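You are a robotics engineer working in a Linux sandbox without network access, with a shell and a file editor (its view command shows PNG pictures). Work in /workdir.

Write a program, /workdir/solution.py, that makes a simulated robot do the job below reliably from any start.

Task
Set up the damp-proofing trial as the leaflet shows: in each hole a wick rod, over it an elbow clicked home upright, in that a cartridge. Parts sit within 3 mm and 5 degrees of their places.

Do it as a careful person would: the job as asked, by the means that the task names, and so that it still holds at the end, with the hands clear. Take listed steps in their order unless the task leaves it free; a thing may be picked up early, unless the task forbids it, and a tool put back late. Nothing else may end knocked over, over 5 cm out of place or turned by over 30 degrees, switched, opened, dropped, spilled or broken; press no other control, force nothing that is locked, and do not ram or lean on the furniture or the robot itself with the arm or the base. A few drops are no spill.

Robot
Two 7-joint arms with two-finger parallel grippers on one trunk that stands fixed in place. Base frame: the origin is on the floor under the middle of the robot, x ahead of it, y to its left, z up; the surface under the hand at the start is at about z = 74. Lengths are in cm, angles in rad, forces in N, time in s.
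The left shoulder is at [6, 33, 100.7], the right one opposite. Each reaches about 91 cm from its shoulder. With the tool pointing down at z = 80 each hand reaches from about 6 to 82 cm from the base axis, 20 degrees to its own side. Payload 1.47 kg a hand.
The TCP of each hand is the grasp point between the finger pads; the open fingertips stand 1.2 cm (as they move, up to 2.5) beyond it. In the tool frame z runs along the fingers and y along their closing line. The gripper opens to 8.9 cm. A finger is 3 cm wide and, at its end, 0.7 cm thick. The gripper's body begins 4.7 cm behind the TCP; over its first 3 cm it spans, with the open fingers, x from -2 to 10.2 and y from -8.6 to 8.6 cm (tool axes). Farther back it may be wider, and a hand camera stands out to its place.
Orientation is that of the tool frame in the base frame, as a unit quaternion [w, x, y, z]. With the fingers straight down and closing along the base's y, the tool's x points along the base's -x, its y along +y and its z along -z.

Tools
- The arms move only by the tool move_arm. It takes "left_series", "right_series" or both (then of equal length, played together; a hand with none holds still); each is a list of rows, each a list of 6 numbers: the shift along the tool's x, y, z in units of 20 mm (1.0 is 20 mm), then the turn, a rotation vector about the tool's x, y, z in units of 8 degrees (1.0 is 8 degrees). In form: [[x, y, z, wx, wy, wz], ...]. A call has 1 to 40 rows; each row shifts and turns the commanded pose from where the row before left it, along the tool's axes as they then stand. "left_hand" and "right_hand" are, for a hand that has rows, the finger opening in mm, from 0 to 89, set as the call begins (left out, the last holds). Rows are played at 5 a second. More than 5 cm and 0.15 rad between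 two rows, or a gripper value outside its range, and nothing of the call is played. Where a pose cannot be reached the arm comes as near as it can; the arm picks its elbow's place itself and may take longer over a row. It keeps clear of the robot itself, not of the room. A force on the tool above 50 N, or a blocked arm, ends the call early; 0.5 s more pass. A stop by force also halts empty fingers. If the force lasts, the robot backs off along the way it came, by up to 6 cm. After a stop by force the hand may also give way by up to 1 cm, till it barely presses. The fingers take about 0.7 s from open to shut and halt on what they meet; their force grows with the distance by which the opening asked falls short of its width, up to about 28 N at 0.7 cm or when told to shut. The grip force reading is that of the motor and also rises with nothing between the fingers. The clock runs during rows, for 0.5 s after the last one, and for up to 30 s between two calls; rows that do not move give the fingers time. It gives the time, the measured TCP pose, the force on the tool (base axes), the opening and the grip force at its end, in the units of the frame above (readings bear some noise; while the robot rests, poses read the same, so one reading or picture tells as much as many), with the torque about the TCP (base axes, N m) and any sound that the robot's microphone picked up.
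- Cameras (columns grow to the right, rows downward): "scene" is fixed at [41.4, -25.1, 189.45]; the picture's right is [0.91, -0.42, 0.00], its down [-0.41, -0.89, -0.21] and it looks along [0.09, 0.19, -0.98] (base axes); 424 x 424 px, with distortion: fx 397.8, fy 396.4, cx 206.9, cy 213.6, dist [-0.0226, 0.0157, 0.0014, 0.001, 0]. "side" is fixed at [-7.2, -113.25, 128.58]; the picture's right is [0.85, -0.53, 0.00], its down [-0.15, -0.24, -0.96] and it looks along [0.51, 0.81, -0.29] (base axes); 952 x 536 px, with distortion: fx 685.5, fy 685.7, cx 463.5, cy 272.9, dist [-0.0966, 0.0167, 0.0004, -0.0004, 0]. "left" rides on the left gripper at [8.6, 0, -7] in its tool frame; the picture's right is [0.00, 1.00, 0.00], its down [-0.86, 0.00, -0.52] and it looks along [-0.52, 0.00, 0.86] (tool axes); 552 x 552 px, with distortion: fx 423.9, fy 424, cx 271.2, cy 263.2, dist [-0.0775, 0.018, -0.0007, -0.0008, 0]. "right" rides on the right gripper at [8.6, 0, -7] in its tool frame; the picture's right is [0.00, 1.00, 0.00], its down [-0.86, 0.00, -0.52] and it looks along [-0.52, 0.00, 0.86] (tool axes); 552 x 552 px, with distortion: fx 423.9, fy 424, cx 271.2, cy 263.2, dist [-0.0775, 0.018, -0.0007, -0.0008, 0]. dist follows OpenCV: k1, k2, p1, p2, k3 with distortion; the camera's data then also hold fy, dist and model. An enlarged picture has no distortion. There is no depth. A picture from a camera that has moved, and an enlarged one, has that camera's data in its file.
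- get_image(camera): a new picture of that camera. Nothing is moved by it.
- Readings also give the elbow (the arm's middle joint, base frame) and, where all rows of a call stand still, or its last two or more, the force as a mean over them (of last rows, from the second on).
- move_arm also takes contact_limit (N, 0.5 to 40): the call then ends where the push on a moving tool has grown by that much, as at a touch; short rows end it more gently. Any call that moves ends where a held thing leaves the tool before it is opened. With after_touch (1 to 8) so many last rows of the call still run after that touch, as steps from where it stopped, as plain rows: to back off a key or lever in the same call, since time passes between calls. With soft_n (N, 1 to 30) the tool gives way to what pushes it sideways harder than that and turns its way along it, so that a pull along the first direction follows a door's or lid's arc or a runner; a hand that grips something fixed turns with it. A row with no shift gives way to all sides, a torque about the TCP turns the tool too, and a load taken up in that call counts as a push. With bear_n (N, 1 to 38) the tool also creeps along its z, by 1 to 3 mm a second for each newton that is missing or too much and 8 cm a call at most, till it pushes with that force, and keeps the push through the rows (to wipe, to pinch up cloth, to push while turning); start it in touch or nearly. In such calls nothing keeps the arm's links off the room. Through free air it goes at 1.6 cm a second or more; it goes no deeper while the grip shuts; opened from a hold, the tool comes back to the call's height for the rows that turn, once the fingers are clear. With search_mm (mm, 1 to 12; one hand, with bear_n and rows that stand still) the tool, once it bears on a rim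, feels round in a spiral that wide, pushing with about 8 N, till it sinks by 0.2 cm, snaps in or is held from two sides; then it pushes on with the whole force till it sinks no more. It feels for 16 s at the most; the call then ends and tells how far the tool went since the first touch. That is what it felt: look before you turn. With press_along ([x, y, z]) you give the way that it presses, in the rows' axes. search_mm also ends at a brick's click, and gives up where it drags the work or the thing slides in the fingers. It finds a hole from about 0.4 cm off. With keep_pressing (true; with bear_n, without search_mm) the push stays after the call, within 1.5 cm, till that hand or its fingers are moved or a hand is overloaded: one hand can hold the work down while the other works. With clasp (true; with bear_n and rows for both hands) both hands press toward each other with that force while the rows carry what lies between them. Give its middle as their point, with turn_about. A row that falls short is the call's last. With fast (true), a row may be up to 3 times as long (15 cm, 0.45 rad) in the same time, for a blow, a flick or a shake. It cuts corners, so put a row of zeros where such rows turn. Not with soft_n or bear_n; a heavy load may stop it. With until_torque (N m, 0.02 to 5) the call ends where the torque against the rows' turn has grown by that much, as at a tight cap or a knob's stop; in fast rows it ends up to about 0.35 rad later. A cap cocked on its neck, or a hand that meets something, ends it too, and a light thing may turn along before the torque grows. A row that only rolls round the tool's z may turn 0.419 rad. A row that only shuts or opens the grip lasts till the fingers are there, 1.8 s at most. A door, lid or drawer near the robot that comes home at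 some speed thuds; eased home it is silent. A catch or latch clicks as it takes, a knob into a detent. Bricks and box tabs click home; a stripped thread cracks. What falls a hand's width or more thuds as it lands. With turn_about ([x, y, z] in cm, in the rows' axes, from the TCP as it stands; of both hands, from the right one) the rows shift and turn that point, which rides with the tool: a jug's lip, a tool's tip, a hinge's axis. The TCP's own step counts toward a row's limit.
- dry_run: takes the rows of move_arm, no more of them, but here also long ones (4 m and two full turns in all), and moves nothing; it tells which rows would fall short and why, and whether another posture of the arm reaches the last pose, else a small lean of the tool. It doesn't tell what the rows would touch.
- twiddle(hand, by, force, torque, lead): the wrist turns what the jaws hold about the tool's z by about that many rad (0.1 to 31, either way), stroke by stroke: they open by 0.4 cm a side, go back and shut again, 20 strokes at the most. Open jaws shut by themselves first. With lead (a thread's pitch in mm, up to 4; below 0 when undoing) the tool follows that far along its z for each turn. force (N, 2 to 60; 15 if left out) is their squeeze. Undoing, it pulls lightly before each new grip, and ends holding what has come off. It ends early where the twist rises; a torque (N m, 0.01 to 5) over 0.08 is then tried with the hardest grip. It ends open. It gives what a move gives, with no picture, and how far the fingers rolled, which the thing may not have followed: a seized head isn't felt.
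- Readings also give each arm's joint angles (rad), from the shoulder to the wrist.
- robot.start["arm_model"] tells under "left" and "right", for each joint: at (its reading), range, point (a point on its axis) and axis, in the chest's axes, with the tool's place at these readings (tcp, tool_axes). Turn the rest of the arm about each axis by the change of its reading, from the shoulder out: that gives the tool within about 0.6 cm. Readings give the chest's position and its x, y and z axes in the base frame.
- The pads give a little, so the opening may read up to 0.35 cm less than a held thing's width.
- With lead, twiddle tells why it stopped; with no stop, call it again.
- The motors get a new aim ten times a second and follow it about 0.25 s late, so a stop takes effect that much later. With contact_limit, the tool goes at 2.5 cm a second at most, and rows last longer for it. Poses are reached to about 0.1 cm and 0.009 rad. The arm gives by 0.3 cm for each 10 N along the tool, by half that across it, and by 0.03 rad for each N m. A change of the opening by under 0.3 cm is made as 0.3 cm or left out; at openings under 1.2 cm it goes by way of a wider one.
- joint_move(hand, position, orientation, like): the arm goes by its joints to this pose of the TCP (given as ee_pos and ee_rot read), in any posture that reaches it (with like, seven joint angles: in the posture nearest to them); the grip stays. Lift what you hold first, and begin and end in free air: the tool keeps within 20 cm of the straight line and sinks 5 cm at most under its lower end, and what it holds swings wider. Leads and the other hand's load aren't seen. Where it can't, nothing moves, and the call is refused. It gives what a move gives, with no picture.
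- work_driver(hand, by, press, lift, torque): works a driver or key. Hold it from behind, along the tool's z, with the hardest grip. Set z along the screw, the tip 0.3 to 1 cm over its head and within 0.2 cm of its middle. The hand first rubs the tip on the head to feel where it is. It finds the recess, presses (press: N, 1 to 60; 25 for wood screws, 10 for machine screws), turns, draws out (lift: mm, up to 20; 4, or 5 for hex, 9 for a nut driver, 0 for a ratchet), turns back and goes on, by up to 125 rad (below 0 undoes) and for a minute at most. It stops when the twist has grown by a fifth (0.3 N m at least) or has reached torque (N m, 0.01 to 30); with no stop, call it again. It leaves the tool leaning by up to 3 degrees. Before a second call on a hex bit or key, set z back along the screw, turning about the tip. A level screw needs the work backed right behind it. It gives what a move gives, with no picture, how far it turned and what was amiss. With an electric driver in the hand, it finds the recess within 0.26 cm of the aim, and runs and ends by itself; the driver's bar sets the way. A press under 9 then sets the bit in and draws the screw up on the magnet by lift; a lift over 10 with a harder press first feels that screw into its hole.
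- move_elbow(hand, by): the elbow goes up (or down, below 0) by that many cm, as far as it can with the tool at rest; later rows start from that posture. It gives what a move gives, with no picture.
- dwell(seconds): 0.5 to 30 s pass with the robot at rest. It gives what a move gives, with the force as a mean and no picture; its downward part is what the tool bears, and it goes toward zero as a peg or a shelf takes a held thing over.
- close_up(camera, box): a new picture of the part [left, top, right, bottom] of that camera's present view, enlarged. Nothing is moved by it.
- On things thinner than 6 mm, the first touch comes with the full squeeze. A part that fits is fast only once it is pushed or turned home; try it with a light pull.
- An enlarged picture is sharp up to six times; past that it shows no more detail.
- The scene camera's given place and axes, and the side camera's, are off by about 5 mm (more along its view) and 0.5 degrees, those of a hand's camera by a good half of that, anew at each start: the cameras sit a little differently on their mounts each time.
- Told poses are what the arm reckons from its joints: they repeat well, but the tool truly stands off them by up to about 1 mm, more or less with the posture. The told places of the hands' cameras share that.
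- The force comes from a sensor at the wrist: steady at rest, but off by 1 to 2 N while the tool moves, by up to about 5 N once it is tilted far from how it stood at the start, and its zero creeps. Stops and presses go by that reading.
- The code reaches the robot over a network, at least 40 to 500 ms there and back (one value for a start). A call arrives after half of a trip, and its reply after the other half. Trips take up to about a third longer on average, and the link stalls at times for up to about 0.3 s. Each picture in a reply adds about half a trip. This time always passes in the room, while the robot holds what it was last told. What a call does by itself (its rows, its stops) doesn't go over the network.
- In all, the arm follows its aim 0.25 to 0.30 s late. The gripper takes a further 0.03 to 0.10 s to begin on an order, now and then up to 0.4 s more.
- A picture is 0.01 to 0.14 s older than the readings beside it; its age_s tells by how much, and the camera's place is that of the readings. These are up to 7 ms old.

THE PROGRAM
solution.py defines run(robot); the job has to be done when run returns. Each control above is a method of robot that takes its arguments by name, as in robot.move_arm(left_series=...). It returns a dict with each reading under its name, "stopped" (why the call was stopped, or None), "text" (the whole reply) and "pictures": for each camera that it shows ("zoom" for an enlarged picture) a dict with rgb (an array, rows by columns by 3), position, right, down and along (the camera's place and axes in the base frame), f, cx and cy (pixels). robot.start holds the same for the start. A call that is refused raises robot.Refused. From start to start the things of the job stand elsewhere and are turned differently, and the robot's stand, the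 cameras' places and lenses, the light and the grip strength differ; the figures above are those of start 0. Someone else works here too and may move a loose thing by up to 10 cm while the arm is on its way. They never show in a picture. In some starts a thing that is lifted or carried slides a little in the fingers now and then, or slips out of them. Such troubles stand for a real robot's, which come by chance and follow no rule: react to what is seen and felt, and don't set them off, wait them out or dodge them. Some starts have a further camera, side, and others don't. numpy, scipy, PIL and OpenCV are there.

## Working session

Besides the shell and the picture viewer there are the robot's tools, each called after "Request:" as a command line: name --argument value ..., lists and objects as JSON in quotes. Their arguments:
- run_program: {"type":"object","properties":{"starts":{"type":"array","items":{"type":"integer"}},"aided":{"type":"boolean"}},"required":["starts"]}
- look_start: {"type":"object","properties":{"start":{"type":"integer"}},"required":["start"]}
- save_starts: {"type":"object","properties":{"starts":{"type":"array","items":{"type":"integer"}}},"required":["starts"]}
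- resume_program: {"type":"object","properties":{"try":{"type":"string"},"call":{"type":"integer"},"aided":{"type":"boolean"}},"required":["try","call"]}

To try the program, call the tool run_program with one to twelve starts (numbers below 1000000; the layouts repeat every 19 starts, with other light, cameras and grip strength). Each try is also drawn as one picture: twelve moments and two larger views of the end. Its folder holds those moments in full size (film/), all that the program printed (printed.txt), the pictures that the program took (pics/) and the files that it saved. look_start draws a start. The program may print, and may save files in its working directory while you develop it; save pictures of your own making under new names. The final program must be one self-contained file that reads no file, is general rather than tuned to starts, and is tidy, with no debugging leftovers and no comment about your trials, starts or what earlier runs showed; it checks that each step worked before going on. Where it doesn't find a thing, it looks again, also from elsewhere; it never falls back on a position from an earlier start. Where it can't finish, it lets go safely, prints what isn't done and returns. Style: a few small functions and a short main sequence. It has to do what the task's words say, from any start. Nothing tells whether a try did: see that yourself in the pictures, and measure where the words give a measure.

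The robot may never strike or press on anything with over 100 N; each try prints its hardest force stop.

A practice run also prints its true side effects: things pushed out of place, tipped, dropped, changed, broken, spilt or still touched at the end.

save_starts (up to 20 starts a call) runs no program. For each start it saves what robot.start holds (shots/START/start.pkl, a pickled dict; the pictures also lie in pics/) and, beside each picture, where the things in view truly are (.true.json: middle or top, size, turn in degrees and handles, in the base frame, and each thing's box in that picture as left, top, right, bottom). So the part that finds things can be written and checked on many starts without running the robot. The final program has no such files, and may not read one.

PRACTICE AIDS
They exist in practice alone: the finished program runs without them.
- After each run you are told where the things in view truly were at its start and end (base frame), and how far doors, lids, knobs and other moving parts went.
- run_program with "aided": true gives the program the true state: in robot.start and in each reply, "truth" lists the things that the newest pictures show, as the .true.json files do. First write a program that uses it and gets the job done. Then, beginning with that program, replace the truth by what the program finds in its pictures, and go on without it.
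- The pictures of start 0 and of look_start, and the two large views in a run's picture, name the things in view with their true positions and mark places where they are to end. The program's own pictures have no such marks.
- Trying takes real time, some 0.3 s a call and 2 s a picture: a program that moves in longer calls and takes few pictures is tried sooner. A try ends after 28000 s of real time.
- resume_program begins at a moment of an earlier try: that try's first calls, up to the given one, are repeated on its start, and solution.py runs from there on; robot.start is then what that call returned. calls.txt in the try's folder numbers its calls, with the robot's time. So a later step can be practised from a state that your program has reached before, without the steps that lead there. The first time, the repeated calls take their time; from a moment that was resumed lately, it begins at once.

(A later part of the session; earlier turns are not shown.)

```bash
cd /workdir && ls src v runs | head -80 && wc -l src/*.py && cat src/a_geom.py src/b_shapes.py
```

```text
runs:
002_start0
003_start0
004_start0
005_start0
006_start0
007_start0
008_start0
009_start0
010_start0
011_start0
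012_start19
013_start20
013_start21
013_start22
013_start25
013_start26
013_start27
013_start29
013_start30
013_start31
013_start33
013_start36
013_start37
014_start1
015_start0
016_start0
017_start1
017_start2
017_start3
017_start4
017_start5
017_start6
017_start7
017_start8
018_start10
018_start11
018_start12
018_start2
018_start3
018_start4
018_start5
018_start7
018_start8
018_start9

src:
a_geom.py
b_shapes.py
c_view.py
collect.py
d_kinds.py
e_bench.py
f_arm.py
g_plan.py
h_moves.py
i_job.py
kin_tmp.py

v:
a.png
b.png
cal.pkl
p1.txt
p2.txt
p_new.txt
p_old.txt
sc0.png
sc1.png
sh.txt
x_dead.py
x_dev.py
   90 src/a_geom.py
   96 src/b_shapes.py
  143 src/c_view.py
   25 src/collect.py
   59 src/d_kinds.py
  200 src/e_bench.py
  212 src/f_arm.py
  213 src/g_plan.py
  112 src/h_moves.py
  257 src/i_job.py
   64 src/kin_tmp.py
 1471 total
"""Damp-proofing trial: a wick rod, an elbow and a cartridge in each hole of the wall."""
import contextlib
import functools
import itertools

import cv2
import numpy as np
from scipy.spatial.transform import Rotation


# ---------------------------------------------------------------- poses (4 x 4, cm, degrees)

def frame(position=(0, 0, 0), turn=None):
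    pose = np.eye(4)
    pose[:3, 3] = position
    if turn is not None:
        pose[:3, :3] = turn
    return pose


def shift(x=0.0, y=0.0, z=0.0):
    return frame((x, y, z))


def spin(axis, degrees):
    return frame(turn=Rotation.from_euler(axis, degrees, degrees=True).as_matrix())


def twist(vector):
    """The pose made of a shift and a rotation vector."""
    return frame(vector[:3], cv2.Rodrigues(np.asarray(vector[3:], float))[0])


def inverse(pose):
    return frame(-pose[:3, :3].T @ pose[:3, 3], pose[:3, :3].T)


def place(pose, points):
    return np.asarray(points, float) @ pose[:3, :3].T + pose[:3, 3]


def turn_between(a, b):
    """Rotation vector, in base axes, that takes pose a's axes to pose b's."""
    return Rotation.from_matrix(b[:3, :3] @ a[:3, :3].T).as_rotvec()


def distance(a, b):
    return float(np.linalg.norm(a[:3, 3] - b[:3, 3]))


def angle(a, b):
    return float(np.degrees(np.linalg.norm(turn_between(a, b))))


def heading(vector):
    return float(np.degrees(np.arctan2(vector[1], vector[0])))


def wrapped(degrees):
    return (degrees + 180) % 360 - 180


def raised(pose, by):
    return shift(z=by) @ pose


def hand_pose(position=(0, 0, 0), yaw=0.0, tilt=0.0):
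    """Fingers down and tilted forward toward the yaw's direction; the camera trails behind."""
    return frame(position) @ spin("z", yaw) @ spin("y", 180 - tilt)


def between(a, b, step=3.0, roll=0.0):
    """Poses on the straight way from a to b; roll adds whole turns about the vertical."""
    turn = turn_between(a, b)
    total = np.linalg.norm(turn + (0, 0, 2 * np.pi * roll)) + 0.3 * abs(roll)
    count = int(np.ceil(max(1, distance(a, b) / step, total / 0.13)))
    way = []
    for part in np.arange(1, count + 1) / count:
        axes = spin("z", 360 * roll * part) @ twist(np.r_[0, 0, 0, turn * part]) @ a
        way.append(frame(a[:3, 3] + part * (b[:3, 3] - a[:3, 3]), axes[:3, :3]))
    return way


def rows_along(start, way):
    rows = []
    for before, after in zip([start] + way, way):
        step = inverse(before) @ after
        turn = Rotation.from_matrix(step[:3, :3]).as_rotvec(degrees=True)
        rows.append(np.r_[step[:3, 3] / 2, turn / 8].tolist())
    return rows


# ---------------------------------------------------------------- shapes

class Solid:
    """A convex piece of a shape: its corners, and the box or cylinder that wraps them."""

    def __init__(self, pose, corners, half, radius, colour):
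        self.pose, self.half, self.radius, self.colour = pose, np.array(half), radius, colour
        self.corners = place(pose, corners)

    def gap(self, points):
        """Distance of points from the solid, below zero inside it."""
        beyond = np.abs(place(inverse(self.pose), points)) - self.half
        across = np.hypot(*np.maximum(beyond[:, :2], 0).T) + np.minimum(beyond[:, :2].max(1), 0) - self.radius
        outside = np.hypot(np.maximum(across, 0), np.maximum(beyond[:, 2], 0))
        return outside + np.minimum(np.maximum(across, beyond[:, 2]), 0)

    def skin(self, step):
        """Points spread over the surface."""
        spans = [np.linspace(-h, h, int(np.ceil(2 * h / step)) + 1) for h in self.half]
        if self.radius:
            local = [(*(self.radius * way), z) for way in circle(8) for z in spans[2]]
        else:
            local = [p for p in itertools.product(*spans) if np.any(np.abs(p) >= self.half)]
        return place(self.pose, local)


def gaps(shape, pose, points):
    """Distance of each point from a shape."""
    local = place(inverse(pose), points)
    return np.min([solid.gap(local) for solid in shape], 0)


def circle(count):
    turns = np.linspace(0, 2 * np.pi, count, endpoint=False)
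    return np.c_[np.cos(turns), np.sin(turns)]


def box(xs, ys, zs, colour=None):
    spans = np.array([xs, ys, zs], float)
    half = np.abs(spans[:, 1] - spans[:, 0]) / 2
    return Solid(frame(spans.mean(1)), half * list(itertools.product((-1, 1), repeat=3)), half, 0, colour)


def drum(pose, profile, colour):
    """A turned solid about the pose's z; the profile lists heights with their radii."""
    low, high = profile[0][0], profile[-1][0]
    corners = [(*(radius * way), z - (low + high) / 2) for z, radius in profile for way in circle(40)]
    radius = max(radius for _, radius in profile)
    return Solid(pose @ shift(z=(low + high) / 2), corners, (0, 0, (high - low) / 2), radius, colour)


ALONG_X = spin("y", 90)
ROD = [drum(ALONG_X, [(-5.7, 0.46), (-5.52, 0.6), (5.52, 0.6), (5.7, 0.46)], "pale")]
ELBOW = [box((-1.355, 4.65), (-1.17, 1.17), (-1.16, 1.16), "blue"),
         drum(frame(), [(1.16, 1.36), (3.91, 1.36)], "blue"),
         drum(ALONG_X, [(4.65, 1.02), (5.78, 1.02), (5.93, 0.87)], "blue")]
CARTRIDGE = [drum(frame(), [(3.3, 1.1), (4.28, 2.1), (14.24, 2.1), (14.47, 1.93)], "label"),
             drum(frame(), [(0, 0.72), (0.4, 1.03), (3.3, 1.03)], "red")]
REST = [box((-4, 4), (-11.5, 11.5), (0, 0.7), "wood"),
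        box((-3.9, -2.9), (-11.5, 11.5), (0.7, 1.7), "wood"),
        box((2.9, 3.9), (-11.5, 11.5), (0.7, 1.7), "wood")]
RACK, RACK_FLOOR = [box((-16.5, 16.5), (-3, 3), (0, 2.8), "wood")], 0.35

TABLE_Z = 74.0
WALL = [box((0.1, 10.3), (-27.62, 27.62), (0, 14), "red")]
LEAFLET_STAND = [box((23, 50), (-25, 25), (0, 13)), box((26, 50), (-23, 23), (13, 24)), box((32, 50), (-23, 23), (24, 42))]
HOLES = [shift(0, y, 7) for y in (-20, -10, 0, 10, 20)]
MOUTHS = [[drum(hole @ shift(0.19, 0, 0.09) @ spin("y", 85.5), [(0, 1.09), (0.01, 1.09)], "dark")] for hole in HOLES]


def fingers(gap, layers):
    """Both fingers, from layers of half width, span outward from the pad and span back from the tip."""
    tip = fingertip(gap)
    return [box((-half, half), (side * (gap / 2 + inner), side * (gap / 2 + outer)), (tip - far, tip - near), "dark")
            for side in (-1, 1) for half, inner, outer, near, far in layers]


def fingertip(gap):
    """How far the fingertips stand beyond the TCP."""
    return np.sqrt(5.5 ** 2 - (gap / 2 - 0.9) ** 2) - 3.11


PADS = [(1.405, -0.02, 0.165, 0.07, 4.1), (1.49, 0.165, 0.765, 0, 4.2), (0.95, 0.5, 1.27, 1.09, 4.2)]
LINKS = [(1.7, 0, 1.9, 3.5, 8), (1.7, 0, 3.5, 4.3, 8), (1.2, 0, 5.1, 5.2, 10)]
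PALM = [box((-2.1, 2.1), (-5.5, 5.5), (-7.7, -4.7)), box((-2.7, 2.7), (-5.5, 5.5), (-10.3, -7.7)),
        box((-6.2, 4.2), (-6, 6), (-22, -10.3)), box((7.3, 10.5), (-1.6, 1.6), (-10, -5.9)),
        box((2, 9), (-1.2, 1.2), (-13.5, -8.8))]


@functools.lru_cache(None)
def hand_skin(gap):
    """Points all over the gripper at this opening."""
    return np.vstack([solid.skin(1.0) for solid in fingers(gap, PADS)]
                     + [solid.skin(2.2) for solid in fingers(gap, LINKS) + PALM])
```

```bash
cd /workdir && cat src/c_view.py src/d_kinds.py
```

```text
# ---------------------------------------------------------------- pictures

def ramp(values, low, high):
    return np.clip((values - low) / (high - low), 0, 1)


def tones(rgb):
    """Red against green, blue against green, and lightness, all as logarithms."""
    logs = np.log(cv2.GaussianBlur(rgb.astype(np.float32), (0, 0), 0.9) + 8)
    return logs[..., 0] - logs[..., 1], logs[..., 2] - logs[..., 1], logs[..., 1]


def colour_cast(pictures):
    """How a camera tints things, judged by the teal table top."""
    warm, cool, light = tones(np.vstack([picture["rgb"] for picture in pictures]))
    teal = (warm < np.percentile(warm, 15) + 0.06) & (cool < 0.22) & (light > 3.9)
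    return np.median(warm[teal]) + 0.2, np.median(cool[teal]) - 0.02


def colour_maps(rgb, cast):
    """For each colour, how well every pixel has it."""
    warm, cool, light = tones(rgb)
    warm, cool = warm - cast[0], cool - cast[1]
    blue, red = ramp(cool, 0.14, 0.28), ramp(warm, 0.2, 0.32)
    teal = ramp(-warm, 0.06, 0.13) * (1 - blue)
    lit = light[(teal > 0.5) & (light > 3.7)]
    light = light - np.percentile(lit if lit.size > 3000 else light, 65)
    wood = ramp(-cool, 0.12, 0.22) * ramp(light, -0.6, -0.3) * (1 - red)
    grey = (1 - np.maximum(teal, blue)) * ramp(cool, -0.22, -0.12) * (1 - ramp(warm, 0.08, 0.16))
    pale, grey = grey * ramp(light, -0.3, 0.3), grey * ramp(light, -0.6, -0.3)
    return {"blue": blue, "red": red, "teal": teal, "wood": wood, "dark": -1.5 * light,
            "pale": pale, "grey": grey, "label": np.maximum(grey, blue)}


def camera_pose(picture):
    return frame(picture["position"], np.transpose([picture["right"], picture["down"], picture["along"]]))


class View:
    """A picture without distortion, sorted by colour, with the place it was taken from."""

    def __init__(self, picture, pose, cast):
        self.pose = pose
        self.lens = np.array([[picture["f"], 0, picture["cx"]],
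                              [0, picture.get("fy", picture["f"]), picture["cy"]], [0, 0, 1]])
        rgb = cv2.undistort(picture["rgb"], self.lens, np.array(picture.get("dist", np.zeros(5)), float))
        self.rgb = cv2.GaussianBlur(rgb.astype(np.float32), (0, 0), 0.7)
        self.colours = colour_maps(rgb, cast)
        self.hidden, self.sizes, self.blockers = np.zeros(rgb.shape[:2], bool), None, None

    def project(self, points):
        local = place(inverse(self.pose), points) @ self.lens.T
        return local[..., :2] / np.maximum(local[..., 2:], 0.5)

    def spot(self, pixel, height):
        """Where the ray through a pixel meets a level plane."""
        ray = self.pose[:3, :3] @ np.linalg.solve(self.lens, (*pixel, 1))
        return self.pose[:3, 3] + ray * (height - self.pose[2, 3]) / min(ray[2], -0.05)

    def read(self, image, pixels, outside=0):
        """An image's values at an array of pixels."""
        pixels = np.asarray(pixels, np.float32)
        return cv2.remap(np.asarray(image, np.float32), pixels[..., 0], pixels[..., 1], cv2.INTER_LINEAR,
                         borderValue=(outside,) * 3)

    def cover(self, shape, pose, grow=0):
        """The pixels that a shape covers."""
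        mask = np.zeros(self.hidden.shape, np.uint8)
        for solid in shape:
            hull = cv2.convexHull(np.round(self.project(place(pose, solid.corners))).astype(np.int32))
            cv2.fillConvexPoly(mask, hull, 1)
            if grow:
                cv2.polylines(mask, [hull], True, 1, 2 * grow)
        return mask > 0

    def outline(self, solid, pose):
        """Points along a solid's outline, with their outward directions in the picture."""
        corners = place(pose, solid.corners)
        pixels = self.project(corners)
        order = cv2.convexHull(pixels.astype(np.float32), returnPoints=False)[:, 0]
        sides = pixels[np.roll(order, -1)] - pixels[order]
        lengths = np.linalg.norm(sides, axis=1) + 1e-6
        along = np.arange(1.5, lengths.sum(), max(3, lengths.sum() / 500))
        side = np.searchsorted(np.cumsum(lengths), along)
        rest = ((np.cumsum(lengths)[side] - along) / lengths[side])[:, None]
        points = rest * corners[order][side] + (1 - rest) * corners[np.roll(order, -1)][side]
        return points, sides[side][:, ::-1] * (1, -1) / lengths[side, None]

    def edges(self, shape, pose, reach, hidden):
        """For the visible outline points: point, direction, distance to the picture's edge, its strength."""
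        steps = np.arange(-reach - 2, reach + 2.1, 0.5)
        found = [np.zeros((0, 7))]
        for solid in shape:
            points, normals = self.outline(solid, pose)
            if not len(points):
                continue
            pixels = self.project(points)[:, None] + steps[:, None] * normals[:, None]
            covered = self.cover([other for other in shape if other is not solid], pose)
            seen = self.read(hidden, pixels, 1)[:, 2 * reach:2 * reach + 9].max(1) < 0.5
            seen &= self.read(covered, pixels)[:, 2 * reach + 7] < 0.5
            if self.blockers:
                rays = points + np.linspace(0.03, 0.6, 20)[:, None, None] * (self.pose[:3, 3] - points)
                seen &= gaps(*self.blockers, rays.reshape(-1, 3)).reshape(20, -1).min(0) > 0.04
            colour, rgb = self.read(self.colours[solid.colour], pixels), self.read(self.rgb, pixels)
            drop = np.clip(colour[:, :-8] - colour[:, 8:], 0, 1) * (self.read(hidden, pixels, 1)[:, 4:-4] < 0.5)
            slope = np.linalg.norm(rgb[:, 5:-3] - rgb[:, 3:-5], axis=2)
            score = drop * slope * np.exp(-(steps[4:-4] / reach) ** 2)
            best = score.argmax(1)
            near = (np.abs(np.arange(score.shape[1]) - best[:, None]) <= 3) * slope ** 3 + 1e-9
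            strength = drop[np.arange(len(best)), best] * ramp(slope[np.arange(len(best)), best], 2, 8)
            found.append(np.c_[points, normals, near @ steps[4:-4] / near.sum(1), strength][seen])
        return np.split(np.vstack(found), [3, 5, 6], axis=1)


def fit(shapes, pose, views, freedom, pivot=None, reaches=(10, 6, 4, 3, 3)):
    """Move shapes until their outlines lie on the pictures' edges; gives the pose and the share that does.

    The freedom tells how far they may shift along and turn about the pivot's axes. Views come with hidden pixels.
    """
    pivot = frame(pose[:3, 3]) if pivot is None else pivot
    scale, moved, share = np.r_[freedom[:3], np.radians(freedom[3:])], np.zeros(6), 0.0
    for reach in reaches:
        now = pivot @ twist(moved * scale) @ inverse(pivot) @ pose
        rows = []
        for (view, hidden), shape in itertools.product(views, shapes):
            points, normals, offsets, strengths = view.edges(shape, now, reach, hidden)
            local = place(inverse(view.pose), points)
            pull = np.c_[normals, -np.sum(normals * local[:, :2], 1) / local[:, 2]] * view.lens[0, 0] / local[:, 2:]
            pull = pull @ view.pose[:3, :3].T @ pivot[:3, :3]
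            rows.append(np.c_[pull, np.cross(place(inverse(pivot), points), pull), offsets, strengths])
        rows = np.vstack(rows)
        if len(rows) < 10:
            return pose, 0.0
        slopes, offsets, strengths = rows[:, :6] * scale, rows[:, 6], rows[:, 7]
        step = np.zeros(6)
        for width in np.geomspace(reach, reach / 4, 6):
            weighted = slopes.T * strengths / (1 + ((offsets - slopes @ step) / width) ** 2) ** 2 / reach
            step = np.linalg.solve(weighted @ slopes + np.eye(6), weighted @ offsets - moved)
        moved += step
        share = float(np.mean((np.abs(offsets - slopes @ step) < 2) & (strengths > 0.25)))
    return pivot @ twist(moved * scale) @ inverse(pivot) @ pose, share


# ---------------------------------------------------------------- the kinds of things

class Kind:
    """What is known beforehand about one kind of thing."""

    def __init__(self, name, shape, girth, postures, count=len(HOLES)):
        self.name, self.shape, self.girth, self.count = name, shape, girth, count
        self.colour = shape[0].colour
        self.corners = np.vstack([solid.corners[::max(1, len(solid.corners) // 16)] for solid in shape])
        self.skin = np.vstack([solid.skin(1.0) for solid in shape])
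        self.middle = (self.skin.min(0) + self.skin.max(0)) / 2
        self.size = np.ptp(self.skin, axis=0).max()
        self.restings = [shift(z=TABLE_Z) @ spin("z", yaw) @ posture for posture, yaws in postures for yaw in yaws]


class Part(Kind):
    """A kind of thing that goes into the wall: where it sits, from where it comes and how it may be held."""

    def __init__(self, name, shape, girth, postures, seat, way_in, turns, force, slack, back, grips):
        super().__init__(name, shape, girth, postures)
        self.seat, self.way_in, self.grips = seat, np.array(way_in, float), grips
        self.force, self.slack, self.back = force, slack, back
        self.turns = [spin("z", yaw) for yaw in turns]


class Grip:
    """A point between the fingertips, laid on a point of the part; across is its place along their width."""

    def __init__(self, width, point, tilt, across=0.0, yaw=0.0, cost=0.0, final=True):
        self.width, self.cost, self.final = width, cost, final
        self.pose = hand_pose(point, yaw, tilt) @ shift(across, 0, -fingertip(width))


HALF_TURN, FULL_TURN = range(0, 180, 6), range(0, 360, 15)
rack = Kind("rack", RACK, 1.8, [(frame(), HALF_TURN)], 1)
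rest = Kind("wick rest", REST, 1.0, [(frame(), HALF_TURN)], 1)
rod = Part(
    "wick rod", ROD, 0.4, [(shift(z=0.6), HALF_TURN), (shift(z=2.0), HALF_TURN)],
    seat=shift(2.92), way_in=(9.6, 0, 0), turns=(0, 180), force=10, slack=0.5, back=(-5.7, 0, 0),
    grips=[Grip(1.2, (x, 0, z), tilt, 1.49, cost=abs(tilt - 12) / 30 + z + abs(x - 0.9) / 4)
           for x in (0.9, -0.5, -2.5) for z in (-0.75, -0.4) for tilt in (12, 4, 24)])
elbow = Part(
    "elbow", ELBOW, 0.8, [(shift(z=1.175), FULL_TURN), (shift(z=1.2) @ spin("x", 87), FULL_TURN),
                          (shift(z=1.2) @ spin("x", -87), FULL_TURN), (shift(z=1.3) @ spin("y", -90), FULL_TURN)],
    seat=shift(-4.65), way_in=(5.0, 0, 0), turns=(0,), force=34, slack=0.7, back=(-1.35, 0, -0.3),
    grips=[Grip(2.35, (4.1, 0, -0.7), 4, 1.49)]
    + [Grip(2.7, (0, 0, 1.7), 0, yaw=yaw, cost=1, final=False) for yaw in range(0, 360, 30)]
    + [Grip(2.7, (0, 0, 2.5), tilt, yaw=yaw, cost=2, final=False) for yaw in (-90, 90) for tilt in (-45, 45)]
    + [Grip(2.35, (2.0, 0, 0.2), tilt, yaw=yaw, cost=2, final=False) for yaw, tilt in ((0, -45), (180, 45))])
cartridge = Part(
    "cartridge", CARTRIDGE, 1.5, [(frame(), [0]), (shift(z=2.1) @ ALONG_X, FULL_TURN)],
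    seat=shift(-4.65, 0, 1.2), way_in=(0, 0, -4.5), turns=FULL_TURN, force=34, slack=1.5, back=(0, 0, 14.5),
    grips=[Grip(4.2, (np.sin(np.radians(tilt)), 0, height - np.cos(np.radians(tilt))), tilt, cost=abs(tilt) / 60 + cost)
           for height, cost, tilts in ((11.7, 0, (0, 15, -15, 30, -33, 45, 60)), (9.0, 0.1, (45, 60)), (12.9, 0.6, (15, -15)))
           for tilt in tilts])
END_GRIP = Grip(1.2, (-3.9, 0, -0.6), 4, 1.49)
PARTS = (rod, elbow, cartridge)
```

```bash
cd /workdir && cat src/e_bench.py src/f_arm.py
```

```text
# ---------------------------------------------------------------- what stands on the table

ON_TABLE = (1, 1, 0.02, 0.05, 0.05, 8)


class Thing:
    def __init__(self, kind, pose, seen_from=np.inf):
        self.kind, self.pose, self.seen_from = kind, pose, seen_from
        self.hole, self.setbacks = None, 0

    def middle(self):
        return place(self.pose, self.kind.middle)


def overhead(views, colour, height):
    """A map of a colour on a level plane: one cell for each square centimetre of GROUND."""
    points = np.dstack([GROUND, np.full(GROUND.shape[:2], height)])
    return sum(view.read(view.colours[colour] * ~view.hidden, view.project(points)) for view in views)


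GROUND = np.dstack(np.meshgrid(np.arange(0, 121.0), np.arange(-100, 101.0), indexing="ij"))


def find_wall(views):
    """The pose of the middle of the wall's front foot, or None."""
    votes = np.minimum(*[np.clip(overhead(views, "red", z) - overhead(views, "teal", z), -1, 1)
                         for z in (TABLE_Z + 1, TABLE_Z + 13.5)])
    guesses = []
    for yaw in range(-45, 46, 3):
        stamp = np.zeros((61, 61), np.float32)
        footprint = place(spin("z", yaw), WALL[0].corners - (5, 0, 0))[:, 1::-1]
        cv2.fillConvexPoly(stamp, cv2.convexHull(np.round(0.96 * footprint + 30).astype(np.int32)), 1)
        score = cv2.filter2D(votes, -1, stamp / stamp.sum(), borderType=cv2.BORDER_CONSTANT)
        guesses.append((score.max(), *GROUND[np.unravel_index(score.argmax(), score.shape)], yaw))
    score, x, y, yaw = max(guesses)
    pose, share = fit([WALL], shift(x, y, TABLE_Z) @ spin("z", yaw) @ shift(-5), [(view, view.hidden) for view in views],
                      (3, 3, 0.01, 0.01, 0.01, 5), reaches=(20, 12, 8, 5, 3))
    return pose if score > 0.5 and share > 0.3 else None


def find_table(views):
    """The outline of the table top."""
    teal = cv2.morphologyEx((overhead(views, "teal", TABLE_Z) > 0.7).astype(np.uint8), cv2.MORPH_OPEN, np.ones((5, 5)))
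    count, labels, stats, middles = cv2.connectedComponentsWithStats(teal)
    ours = [n for n in range(1, count) if stats[n, cv2.CC_STAT_AREA] > 60 and abs(middles[n, 0] - 100) < 60]
    return cv2.convexHull(GROUND[np.isin(labels, ours)].astype(np.float32))


class Bench:
    """The wall, the table and every thing on it, kept up to date from pictures."""

    def __init__(self, wall, table):
        self.wall, self.table, self.things = wall, table, []

    def all(self, kind):
        return [thing for thing in self.things if thing.kind is kind]

    def loose(self, kind):
        return [thing for thing in self.all(kind) if thing.hole is None]

    def inland(self, point):
        """How far a point lies from the table's edge."""
        return cv2.pointPolygonTest(self.table, (float(point[0]), float(point[1])), True)

    def room(self, poses, skin, ignore=()):
        """The least distance, up to 3 cm, between a moving skin and the wall or the things."""
        points, least = np.vstack([place(pose, skin) for pose in poses]), 3.0
        standing = [(thing.kind.shape, thing.pose) for thing in self.things if thing not in ignore]
        for shape, pose in [(WALL, self.wall), (LEAFLET_STAND, self.wall)] + standing:
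            corners = place(pose, np.vstack([solid.corners for solid in shape]))
            near = points[np.all((points > corners.min(0) - least) & (points < corners.max(0) + least), 1)]
            if len(near):
                least = min(least, gaps(shape, pose, near).min())
        return min(least, 2 * (points[:, 2].min() - TABLE_Z))

    def hiding(self, view, kind, pose, itself=None):
        """The pixels where something else stands in front of a thing."""
        eye, hidden = view.pose[:3, 3], view.hidden.copy()
        away = np.linalg.norm(place(pose, kind.middle) - eye)
        for other in self.things:
            nearer = np.linalg.norm(other.middle() - eye) < away or kind.colour == "wood"
            if other is not itself and other.kind.colour != "wood" and nearer:
                hidden |= view.cover(other.kind.shape, other.pose, 3)
        sight = eye + np.linspace(0.3, 0.93, 15)[:, None, None] * (place(pose, kind.corners) - eye)
        if gaps(WALL, self.wall, sight.reshape(-1, 3)).min() < -0.3:
            hidden |= view.cover(WALL, self.wall, 4)
        return hidden

    def examine(self, view, kind, pose, itself=None):
        """Fit a thing to a picture: its pose, how well that matches, and how much of it shows."""
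        hidden, freedom = self.hiding(view, kind, pose, itself), ON_TABLE
        shown = view.read(~hidden, view.project(place(pose, kind.corners))[None]).mean()
        if shown < 0.2:
            return pose, 0.0, shown
        if kind is cartridge and pose[2, 2] > 0.9:
            freedom = (*freedom[:5], 0.01)
            pose = raised(pose, TABLE_Z + RACK_FLOOR * self.carries(rack, pose[:3, 3]) - pose[2, 3])
        pose, share = fit([kind.shape], pose, [(view, hidden)], freedom, frame(place(pose, kind.middle)))
        area = view.cover(kind.shape[:1], pose) & ~hidden
        colour = view.colours[kind.colour]
        if kind.colour == "wood":
            colour, share = np.maximum(colour, view.colours["pale"]) - view.colours["teal"], 1.5 * share
        return pose, min(share, colour[area].mean() if area.any() else 0), shown

    def observe(self, views):
        """Follow the known things in pictures, forget those that are gone and add new ones."""
        for kind, view in itertools.product((rack, rest, cartridge, elbow, rod), views):
            for thing in self.loose(kind):
                self.follow(view, thing)
            self.discover(view, kind)

    def follow(self, view, thing):
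        pose, match, shown = self.examine(view, thing.kind, thing.pose, itself=thing)
        away = np.linalg.norm(thing.middle() - view.pose[:3, 3]) / max(shown, 0.1) ** 2
        if match > 0.6 and (away < 1.2 * thing.seen_from or shown > 0.9 and distance(pose, thing.pose) > 0.8):
            thing.pose, thing.seen_from = pose, away
        if shown > 0.6 and (match < 0.4 or not self.possible(thing.kind, thing.pose)):
            self.things.remove(thing)

    def discover(self, view, kind):
        """Try to explain each patch of a kind's colour that no known thing accounts for."""
        known = view.hidden | view.cover(LEAFLET_STAND, self.wall, 3)
        for thing in self.things:
            if thing.kind.colour != "wood" or kind.colour == "wood":
                known |= view.cover(thing.kind.shape, thing.pose, 3)
        colour = view.colours[kind.colour]
        evidence = (colour - view.colours["teal"] if kind.colour == "wood" else 2 * colour - 1) * ~known
        girth = cv2.distanceTransform((evidence > 0.2).astype(np.uint8), cv2.DIST_L2, 3) * self.pixel_size(view)
        for _ in range(12):
            if girth.max() < kind.girth:
                break
            seed = np.array(np.unravel_index(girth.argmax(), girth.shape)[::-1])
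            thing = self.identify(view, kind, seed, evidence)
            if thing:
                self.things.append(thing)
                explained = view.cover(kind.shape, thing.pose, 3)
                evidence[explained], girth[explained] = 0, 0
            cv2.circle(girth, tuple(map(int, seed)), int(max(2.0, 2 * kind.girth) / self.pixel_size(view)[seed[1], seed[0]]), 0, -1)

    def pixel_size(self, view):
        """The width of each pixel on the table, in cm; nothing where it does not show the table."""
        if view.sizes is None:
            rows, columns = np.indices(view.hidden.shape)
            fall = np.dstack([columns, rows, np.ones_like(rows)]) @ (view.pose[:3, :3] @ np.linalg.inv(view.lens))[2]
            sizes = (view.pose[2, 3] - TABLE_Z) / np.maximum(-fall, 0.05) / view.lens[0, 0]
            points = [(*corner, z) for corner in self.table[:, 0] for z in (TABLE_Z, TABLE_Z + 10)]
            over_table = view.cover([Solid(frame(), points, (0, 0, 0), 0, None)], frame())
            view.sizes = (sizes * (sizes < 0.2) * over_table).astype(np.float32)
        return view.sizes

    def identify(self, view, kind, seed, evidence):
        """The thing that best explains the patch round a pixel, if any does."""
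        best = (0.62, None)
        for pose in [pose for pose in guess_poses(view, kind, seed, evidence) if self.possible(kind, pose)][:4]:
            pose, match, shown = self.examine(view, kind, pose)
            plausible = self.possible(kind, pose) and not self.taken(kind, pose)
            if match > best[0] and shown > (0.3 if kind is cartridge else 0.55) and plausible:
                away = np.linalg.norm(place(pose, kind.middle) - view.pose[:3, 3]) / shown ** 2
                best = (match + 0.05, Thing(kind, pose, away))
        return best[1]

    def taken(self, kind, pose):
        """Whether a known part already fills some of this room."""
        return any(gaps(other.kind.shape, other.pose, place(pose, kind.skin)).min() < -0.3 for other in self.things
                   if other.kind is kind and distance(other.pose, pose) < kind.size)

    def carries(self, kind, point):
        """Whether a point lies over a thing of this kind."""
        return any(gaps(kind.shape, thing.pose, [(*point[:2], TABLE_Z)]).min() < 0.5 for thing in self.all(kind))

    def possible(self, kind, pose):
        """Whether a thing could rest like this."""
        middle, skin = place(pose, kind.middle), place(pose, kind.skin)
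        if self.inland(middle) < -1 or gaps(WALL + LEAFLET_STAND, self.wall, skin).min() < -1:
            return False
        if kind is rod and self.all(rest):
            return self.carries(rest, middle) == (middle[2] > TABLE_Z + 1.3)
        return True


def guess_poses(view, kind, seed, evidence):
    """Resting poses of a thing that cover a pixel, those that agree best with the evidence first."""
    away = np.linalg.norm(view.spot(seed, TABLE_Z + kind.middle[2]) - view.pose[:3, 3])
    scale = 44 * away / (kind.size * view.lens[0, 0])
    lens = np.float32([[scale, 0, 64 - scale * seed[0]], [0, scale, 64 - scale * seed[1]]])
    window = cv2.warpAffine(cv2.GaussianBlur(evidence, (0, 0), 0.4 / scale), lens, (129, 129))
    guesses = []
    for resting in kind.restings:
        middle, pixel = place(resting, kind.middle), seed
        for _ in range(2):
            pose, stamp = frame(view.spot(pixel, middle[2]) - middle) @ resting, np.zeros((65, 65), np.float32)
            for solid in kind.shape:
                corners = 8 * (scale * (view.project(place(pose, solid.corners)) - pixel) + 32)
                cv2.fillConvexPoly(stamp, cv2.convexHull(corners.astype(np.int32)), 1, shift=3)
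            score = cv2.matchTemplate(window, stamp, cv2.TM_CCORR) - 1e4 * (1 - stamp[::-1, ::-1])
            pixel = seed + (np.array(cv2.minMaxLoc(score)[3]) - 32) / scale
        guesses.append((-score.max(), frame(view.spot(pixel, middle[2]) - middle) @ resting))
    return [pose for _, pose in sorted(guesses, key=lambda guess: guess[0])]


# ---------------------------------------------------------------- the arms

MAX_STRETCH = 63.5
TOUCH = "as much as was asked"


class Kinematics:
    """One arm's joints, to find out where it reaches and in which posture."""

    SWIVELS = np.array([-1.1, -0.8, -0.5, -0.25, 0.0, 0.3, 0.6])

    def __init__(self, start, name):
        model = start["arm_model"][name]
        chest = frame(start["chest position"], np.transpose(start["chest axes"]))
        self.rest, self.limits = np.array(model["at"]), np.array(model["range"])
        self.axes = np.array(model["axis"]) @ chest[:3, :3].T
        self.points = place(chest, model["point"])
        self.tool = chest @ frame(model["tcp"], np.transpose(model["tool_axes"]))
        self.side = 1 if name == "left" else -1

    def forward(self, joints):
        """Tool places, axes and Jacobians for a batch of joint angles."""
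        vectors = (joints - self.rest)[:, :, None] * self.axes
        turns = Rotation.from_rotvec(vectors.reshape(-1, 3)).as_matrix().reshape(-1, 7, 3, 3)
        turn, offset = np.tile(np.eye(3), (len(joints), 1, 1)), np.zeros((len(joints), 3))
        axes, points = np.zeros_like(vectors), np.zeros_like(vectors)
        for j in range(7):
            axes[:, j], points[:, j] = turn @ self.axes[j], turn @ self.points[j] + offset
            turn = turn @ turns[:, j]
            offset = points[:, j] - turn @ self.points[j]
        tcp = turn @ self.tool[:3, 3] + offset
        jacobian = np.concatenate([np.cross(axes, tcp[:, None] - points), 30 * axes], 2)
        return tcp, turn @ self.tool[:3, :3], jacobian.transpose(0, 2, 1)

    def stretch(self, pose):
        """Distance from the shoulder to the wrist; the straight arm spans 64.9 cm."""
        hub = place(pose, (0, 0, -24.7)) - self.points[0]
        along = hub @ pose[:3, 2]
        return float(np.hypot(along, np.linalg.norm(hub - along * pose[:3, 2]) - 7.6))

    def posture(self, pose):
        """Comfortable joint angles for a pose, or None."""
        if self.stretch(pose) > MAX_STRETCH:
            return None
        bearing = np.radians(heading(place(pose, (0, 0, -20)) - self.points[0]))
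        joints = np.tile([0, -0.2, 0, 1.7, 0, 1.4, 0.0], (len(self.SWIVELS), 1))
        joints[:, 2] = self.SWIVELS
        joints[:, 0] = -self.side * bearing - self.SWIVELS
        _, turn, jacobian = self.forward(joints)
        roll_axis = jacobian[:, 3:, 6] / 30
        joints[:, 6] = np.arctan2(np.sum(np.cross(turn[:, :, 0], pose[:3, 0]) * roll_axis, 1),
                                  turn[:, :, 0] @ pose[:3, 0])
        for _ in range(25):
            tcp, turn, jacobian = self.forward(joints)
            off = Rotation.from_matrix(pose[:3, :3] @ turn.transpose(0, 2, 1)).as_rotvec()
            error = np.c_[pose[:3, 3] - tcp, 30 * off]
            if np.abs(error).max() < 0.02:
                break
            jacobian[:, :, 2] = 0
            damped = jacobian @ jacobian.transpose(0, 2, 1) + 2 * np.eye(6)
            change = (jacobian.transpose(0, 2, 1) @ np.linalg.solve(damped, error[:, :, None]))[:, :, 0]
            joints += change / np.maximum(1, np.abs(change).max(1, keepdims=True) / 0.5)
        joints[:, 6] = (joints[:, 6] + np.pi) % (2 * np.pi) - np.pi
        room = np.minimum(joints - self.limits[:, 0], self.limits[:, 1] - joints)
        cost = np.abs(self.SWIVELS + 0.2) + 4 * np.maximum(0, 0.4 - room.min(1))
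        cost[(np.abs(error).max(1) > 0.1) | (room[:, :6].min(1) < 0.08)] = np.inf
        return np.clip(joints[cost.argmin()], *self.limits.T) if np.isfinite(cost.min()) else None

    def bearing(self, pose):
        return heading(pose[:3, 3] - self.points[0])

    def winding(self, pose):
        """The hand's turn about the vertical, from 0 to 360 degrees between the ends of the last joint's range."""
        return (heading(pose[:3, 1]) - 90 - self.bearing(pose)) % 360

    def strain(self, pose):
        """How awkward a pose is; infinite if it is of no use."""
        lean, stretch = np.degrees(np.arccos(np.clip(-pose[2, 2], -1, 1))), self.stretch(pose)
        if lean > 63 or abs(pose[2, 1]) > 0.12 or stretch > MAX_STRETCH:
            return np.inf
        return lean / 60 + max(0, stretch - 55) / 6 + max(0, abs(self.winding(pose) - 180) - 140) / 60

    def within_reach(self, pose):
        """The pose, drawn toward the shoulder if it lies too far out."""
        back = (self.points[0] - pose[:3, 3]) * (1, 1, 0)
        for _ in range(40):
            if self.stretch(pose) > MAX_STRETCH - 0.5:
                pose = frame(back / np.linalg.norm(back)) @ pose
        return pose

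    def whole_turns(self, start, goal, last_joint=None):
        """The whole turns about the vertical that keep the last joint in its range between two poses."""
        begin = self.winding(start)
        if last_joint is not None:
            begin += 360 * round((180 + self.side * np.degrees(last_joint) - begin) / 360)
        ends = [end for end in self.winding(goal) + np.array([-360, 0, 360]) if abs(end - 180) < 186]
        needed = min(ends, key=lambda end: abs(end - begin)) - begin + self.bearing(goal) - self.bearing(start)
        return round((needed - np.degrees(turn_between(start, goal)[2])) / 360)


class Setback(Exception):
    """A step went wrong and has to be taken again."""


def insist(trouble):
    """Take any trouble, such as a move that ended early, as a setback."""
    if trouble:
        raise Setback(trouble)


class Arm(Kinematics):
    """One arm with its gripper and its camera."""

    def __init__(self, robot, name):
        super().__init__(robot.start, name)
        self.robot, self.name, self.reply = robot, name, robot.start
        self.cast, self.mount, self.camera_error, self.wall, self.snapped = (0, 0), frame(), frame(), None, False
        self.aim, self.rest_pose = self.pose, hand_pose((24, 50 * self.side, 112), 90 * self.side)

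    def read(self, what):
        return np.array(self.reply[f"{self.name}_{what}"], float)

    @property
    def pose(self):
        return frame(self.read("ee_pos"), Rotation.from_quat(np.roll(self.read("ee_rot"), -1)).as_matrix())

    @property
    def gap(self):
        return float(self.read("finger_gap"))

    @property
    def skin(self):
        return hand_skin(round(max(self.gap, 0), 1))

    @property
    def resting(self):
        return distance(self.pose, self.rest_pose) < 3

    def follow(self, way, **options):
        """Move along poses; tells why the move ended early, if it did."""
        for first in range(0, len(way), 40):
            start, piece = self.aim, way[first:first + 40]
            self.reply = self.robot.move_arm(**{f"{self.name}_series": rows_along(start, piece)}, **options)
            self.snapped |= "snap" in self.reply["text"]
            stop = self.reply["stopped"] or ("out of reach" if "out of reach" in self.reply["text"] else None)
            self.aim = self.pose if stop else piece[-1]
            if stop and TOUCH in stop:
                line = [pose for a, b in zip([start] + piece, piece) for pose in between(a, b, 0.04)]
                self.aim = min([start] + line, key=functools.partial(distance, self.pose))
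            if stop:
                return stop
        return None

    def go(self, pose, step=2.0, **options):
        return self.follow(between(self.aim, pose, step), **options)

    def slide(self, by, step=2.0, **options):
        return self.go(frame(by) @ self.aim, step, **options)

    def settle(self, pose):
        """Go to a pose in free air, and take out any clear miss."""
        if distance(self.aim, pose) > 0.02 or angle(self.aim, pose) > 0.1:
            insist(self.go(pose, 1.0))
        if distance(self.pose, pose) > 0.13 or angle(self.pose, pose) > 0.55:
            self.aim = self.pose
            insist(self.go(pose, 1.0))

    def jaws(self, opening):
        self.follow([self.aim] * 3, **{f"{self.name}_hand": 10 * opening})

    def can_follow(self, way):
        coarse = way[::-1][::-(-len(way) // 40)][::-1]
        reply = self.robot.dry_run(**{f"{self.name}_series": rows_along(self.aim, coarse)})
        return "would fall short" not in reply["text"]

    def swing_to(self, pose):
        """Go by the joints to a pose in free air, in a comfortable posture."""
        joints = self.posture(pose)
        orientation = np.roll(Rotation.from_matrix(pose[:3, :3]).as_quat(), 1)
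        like = {} if joints is None else {"like": joints.tolist()}
        try:
            self.reply = self.robot.joint_move(hand=self.name, position=pose[:3, 3].tolist(),
                                               orientation=orientation.tolist(), **like)
        except self.robot.Refused as refusal:
            raise Setback(str(refusal)) from refusal
        self.aim = self.pose if self.reply["stopped"] else pose
        insist(self.reply["stopped"])

    def photograph(self):
        return self.robot.get_image(camera=self.name)["pictures"][self.name]

    def view(self, picture, pose, gap):
        view = View(picture, camera_pose(picture) @ self.camera_error, self.cast)
        view.hidden = view.cover(fingers(gap, PADS + LINKS[:2]), pose, 3)
        return view

    def look(self):
        return self.view(self.photograph(), self.pose, self.gap)

    def calibrate(self, shots):
        """Find the camera's tint, and its true place from where the open fingers show in its pictures."""
        picture, pose, gap = shots[0]
        self.cast = colour_cast([shot[0] for shot in shots])
        mount = self.mount = inverse(pose) @ camera_pose(picture)
        view = View({**picture, "rgb": np.max([shot[0]["rgb"] for shot in shots], 0)}, mount, self.cast)
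        view.hidden[-70:] = True
        moved, share = fit([fingers(gap, PADS)], frame(), [(view, view.hidden)], (0.2, 0.2, 0.4, 0.17, 0.17, 0.17),
                           mount, reaches=(30, 20, 12, 8, 5, 3, 3))
        if share > 0.5:
            self.camera_error = inverse(moved @ mount) @ mount
```

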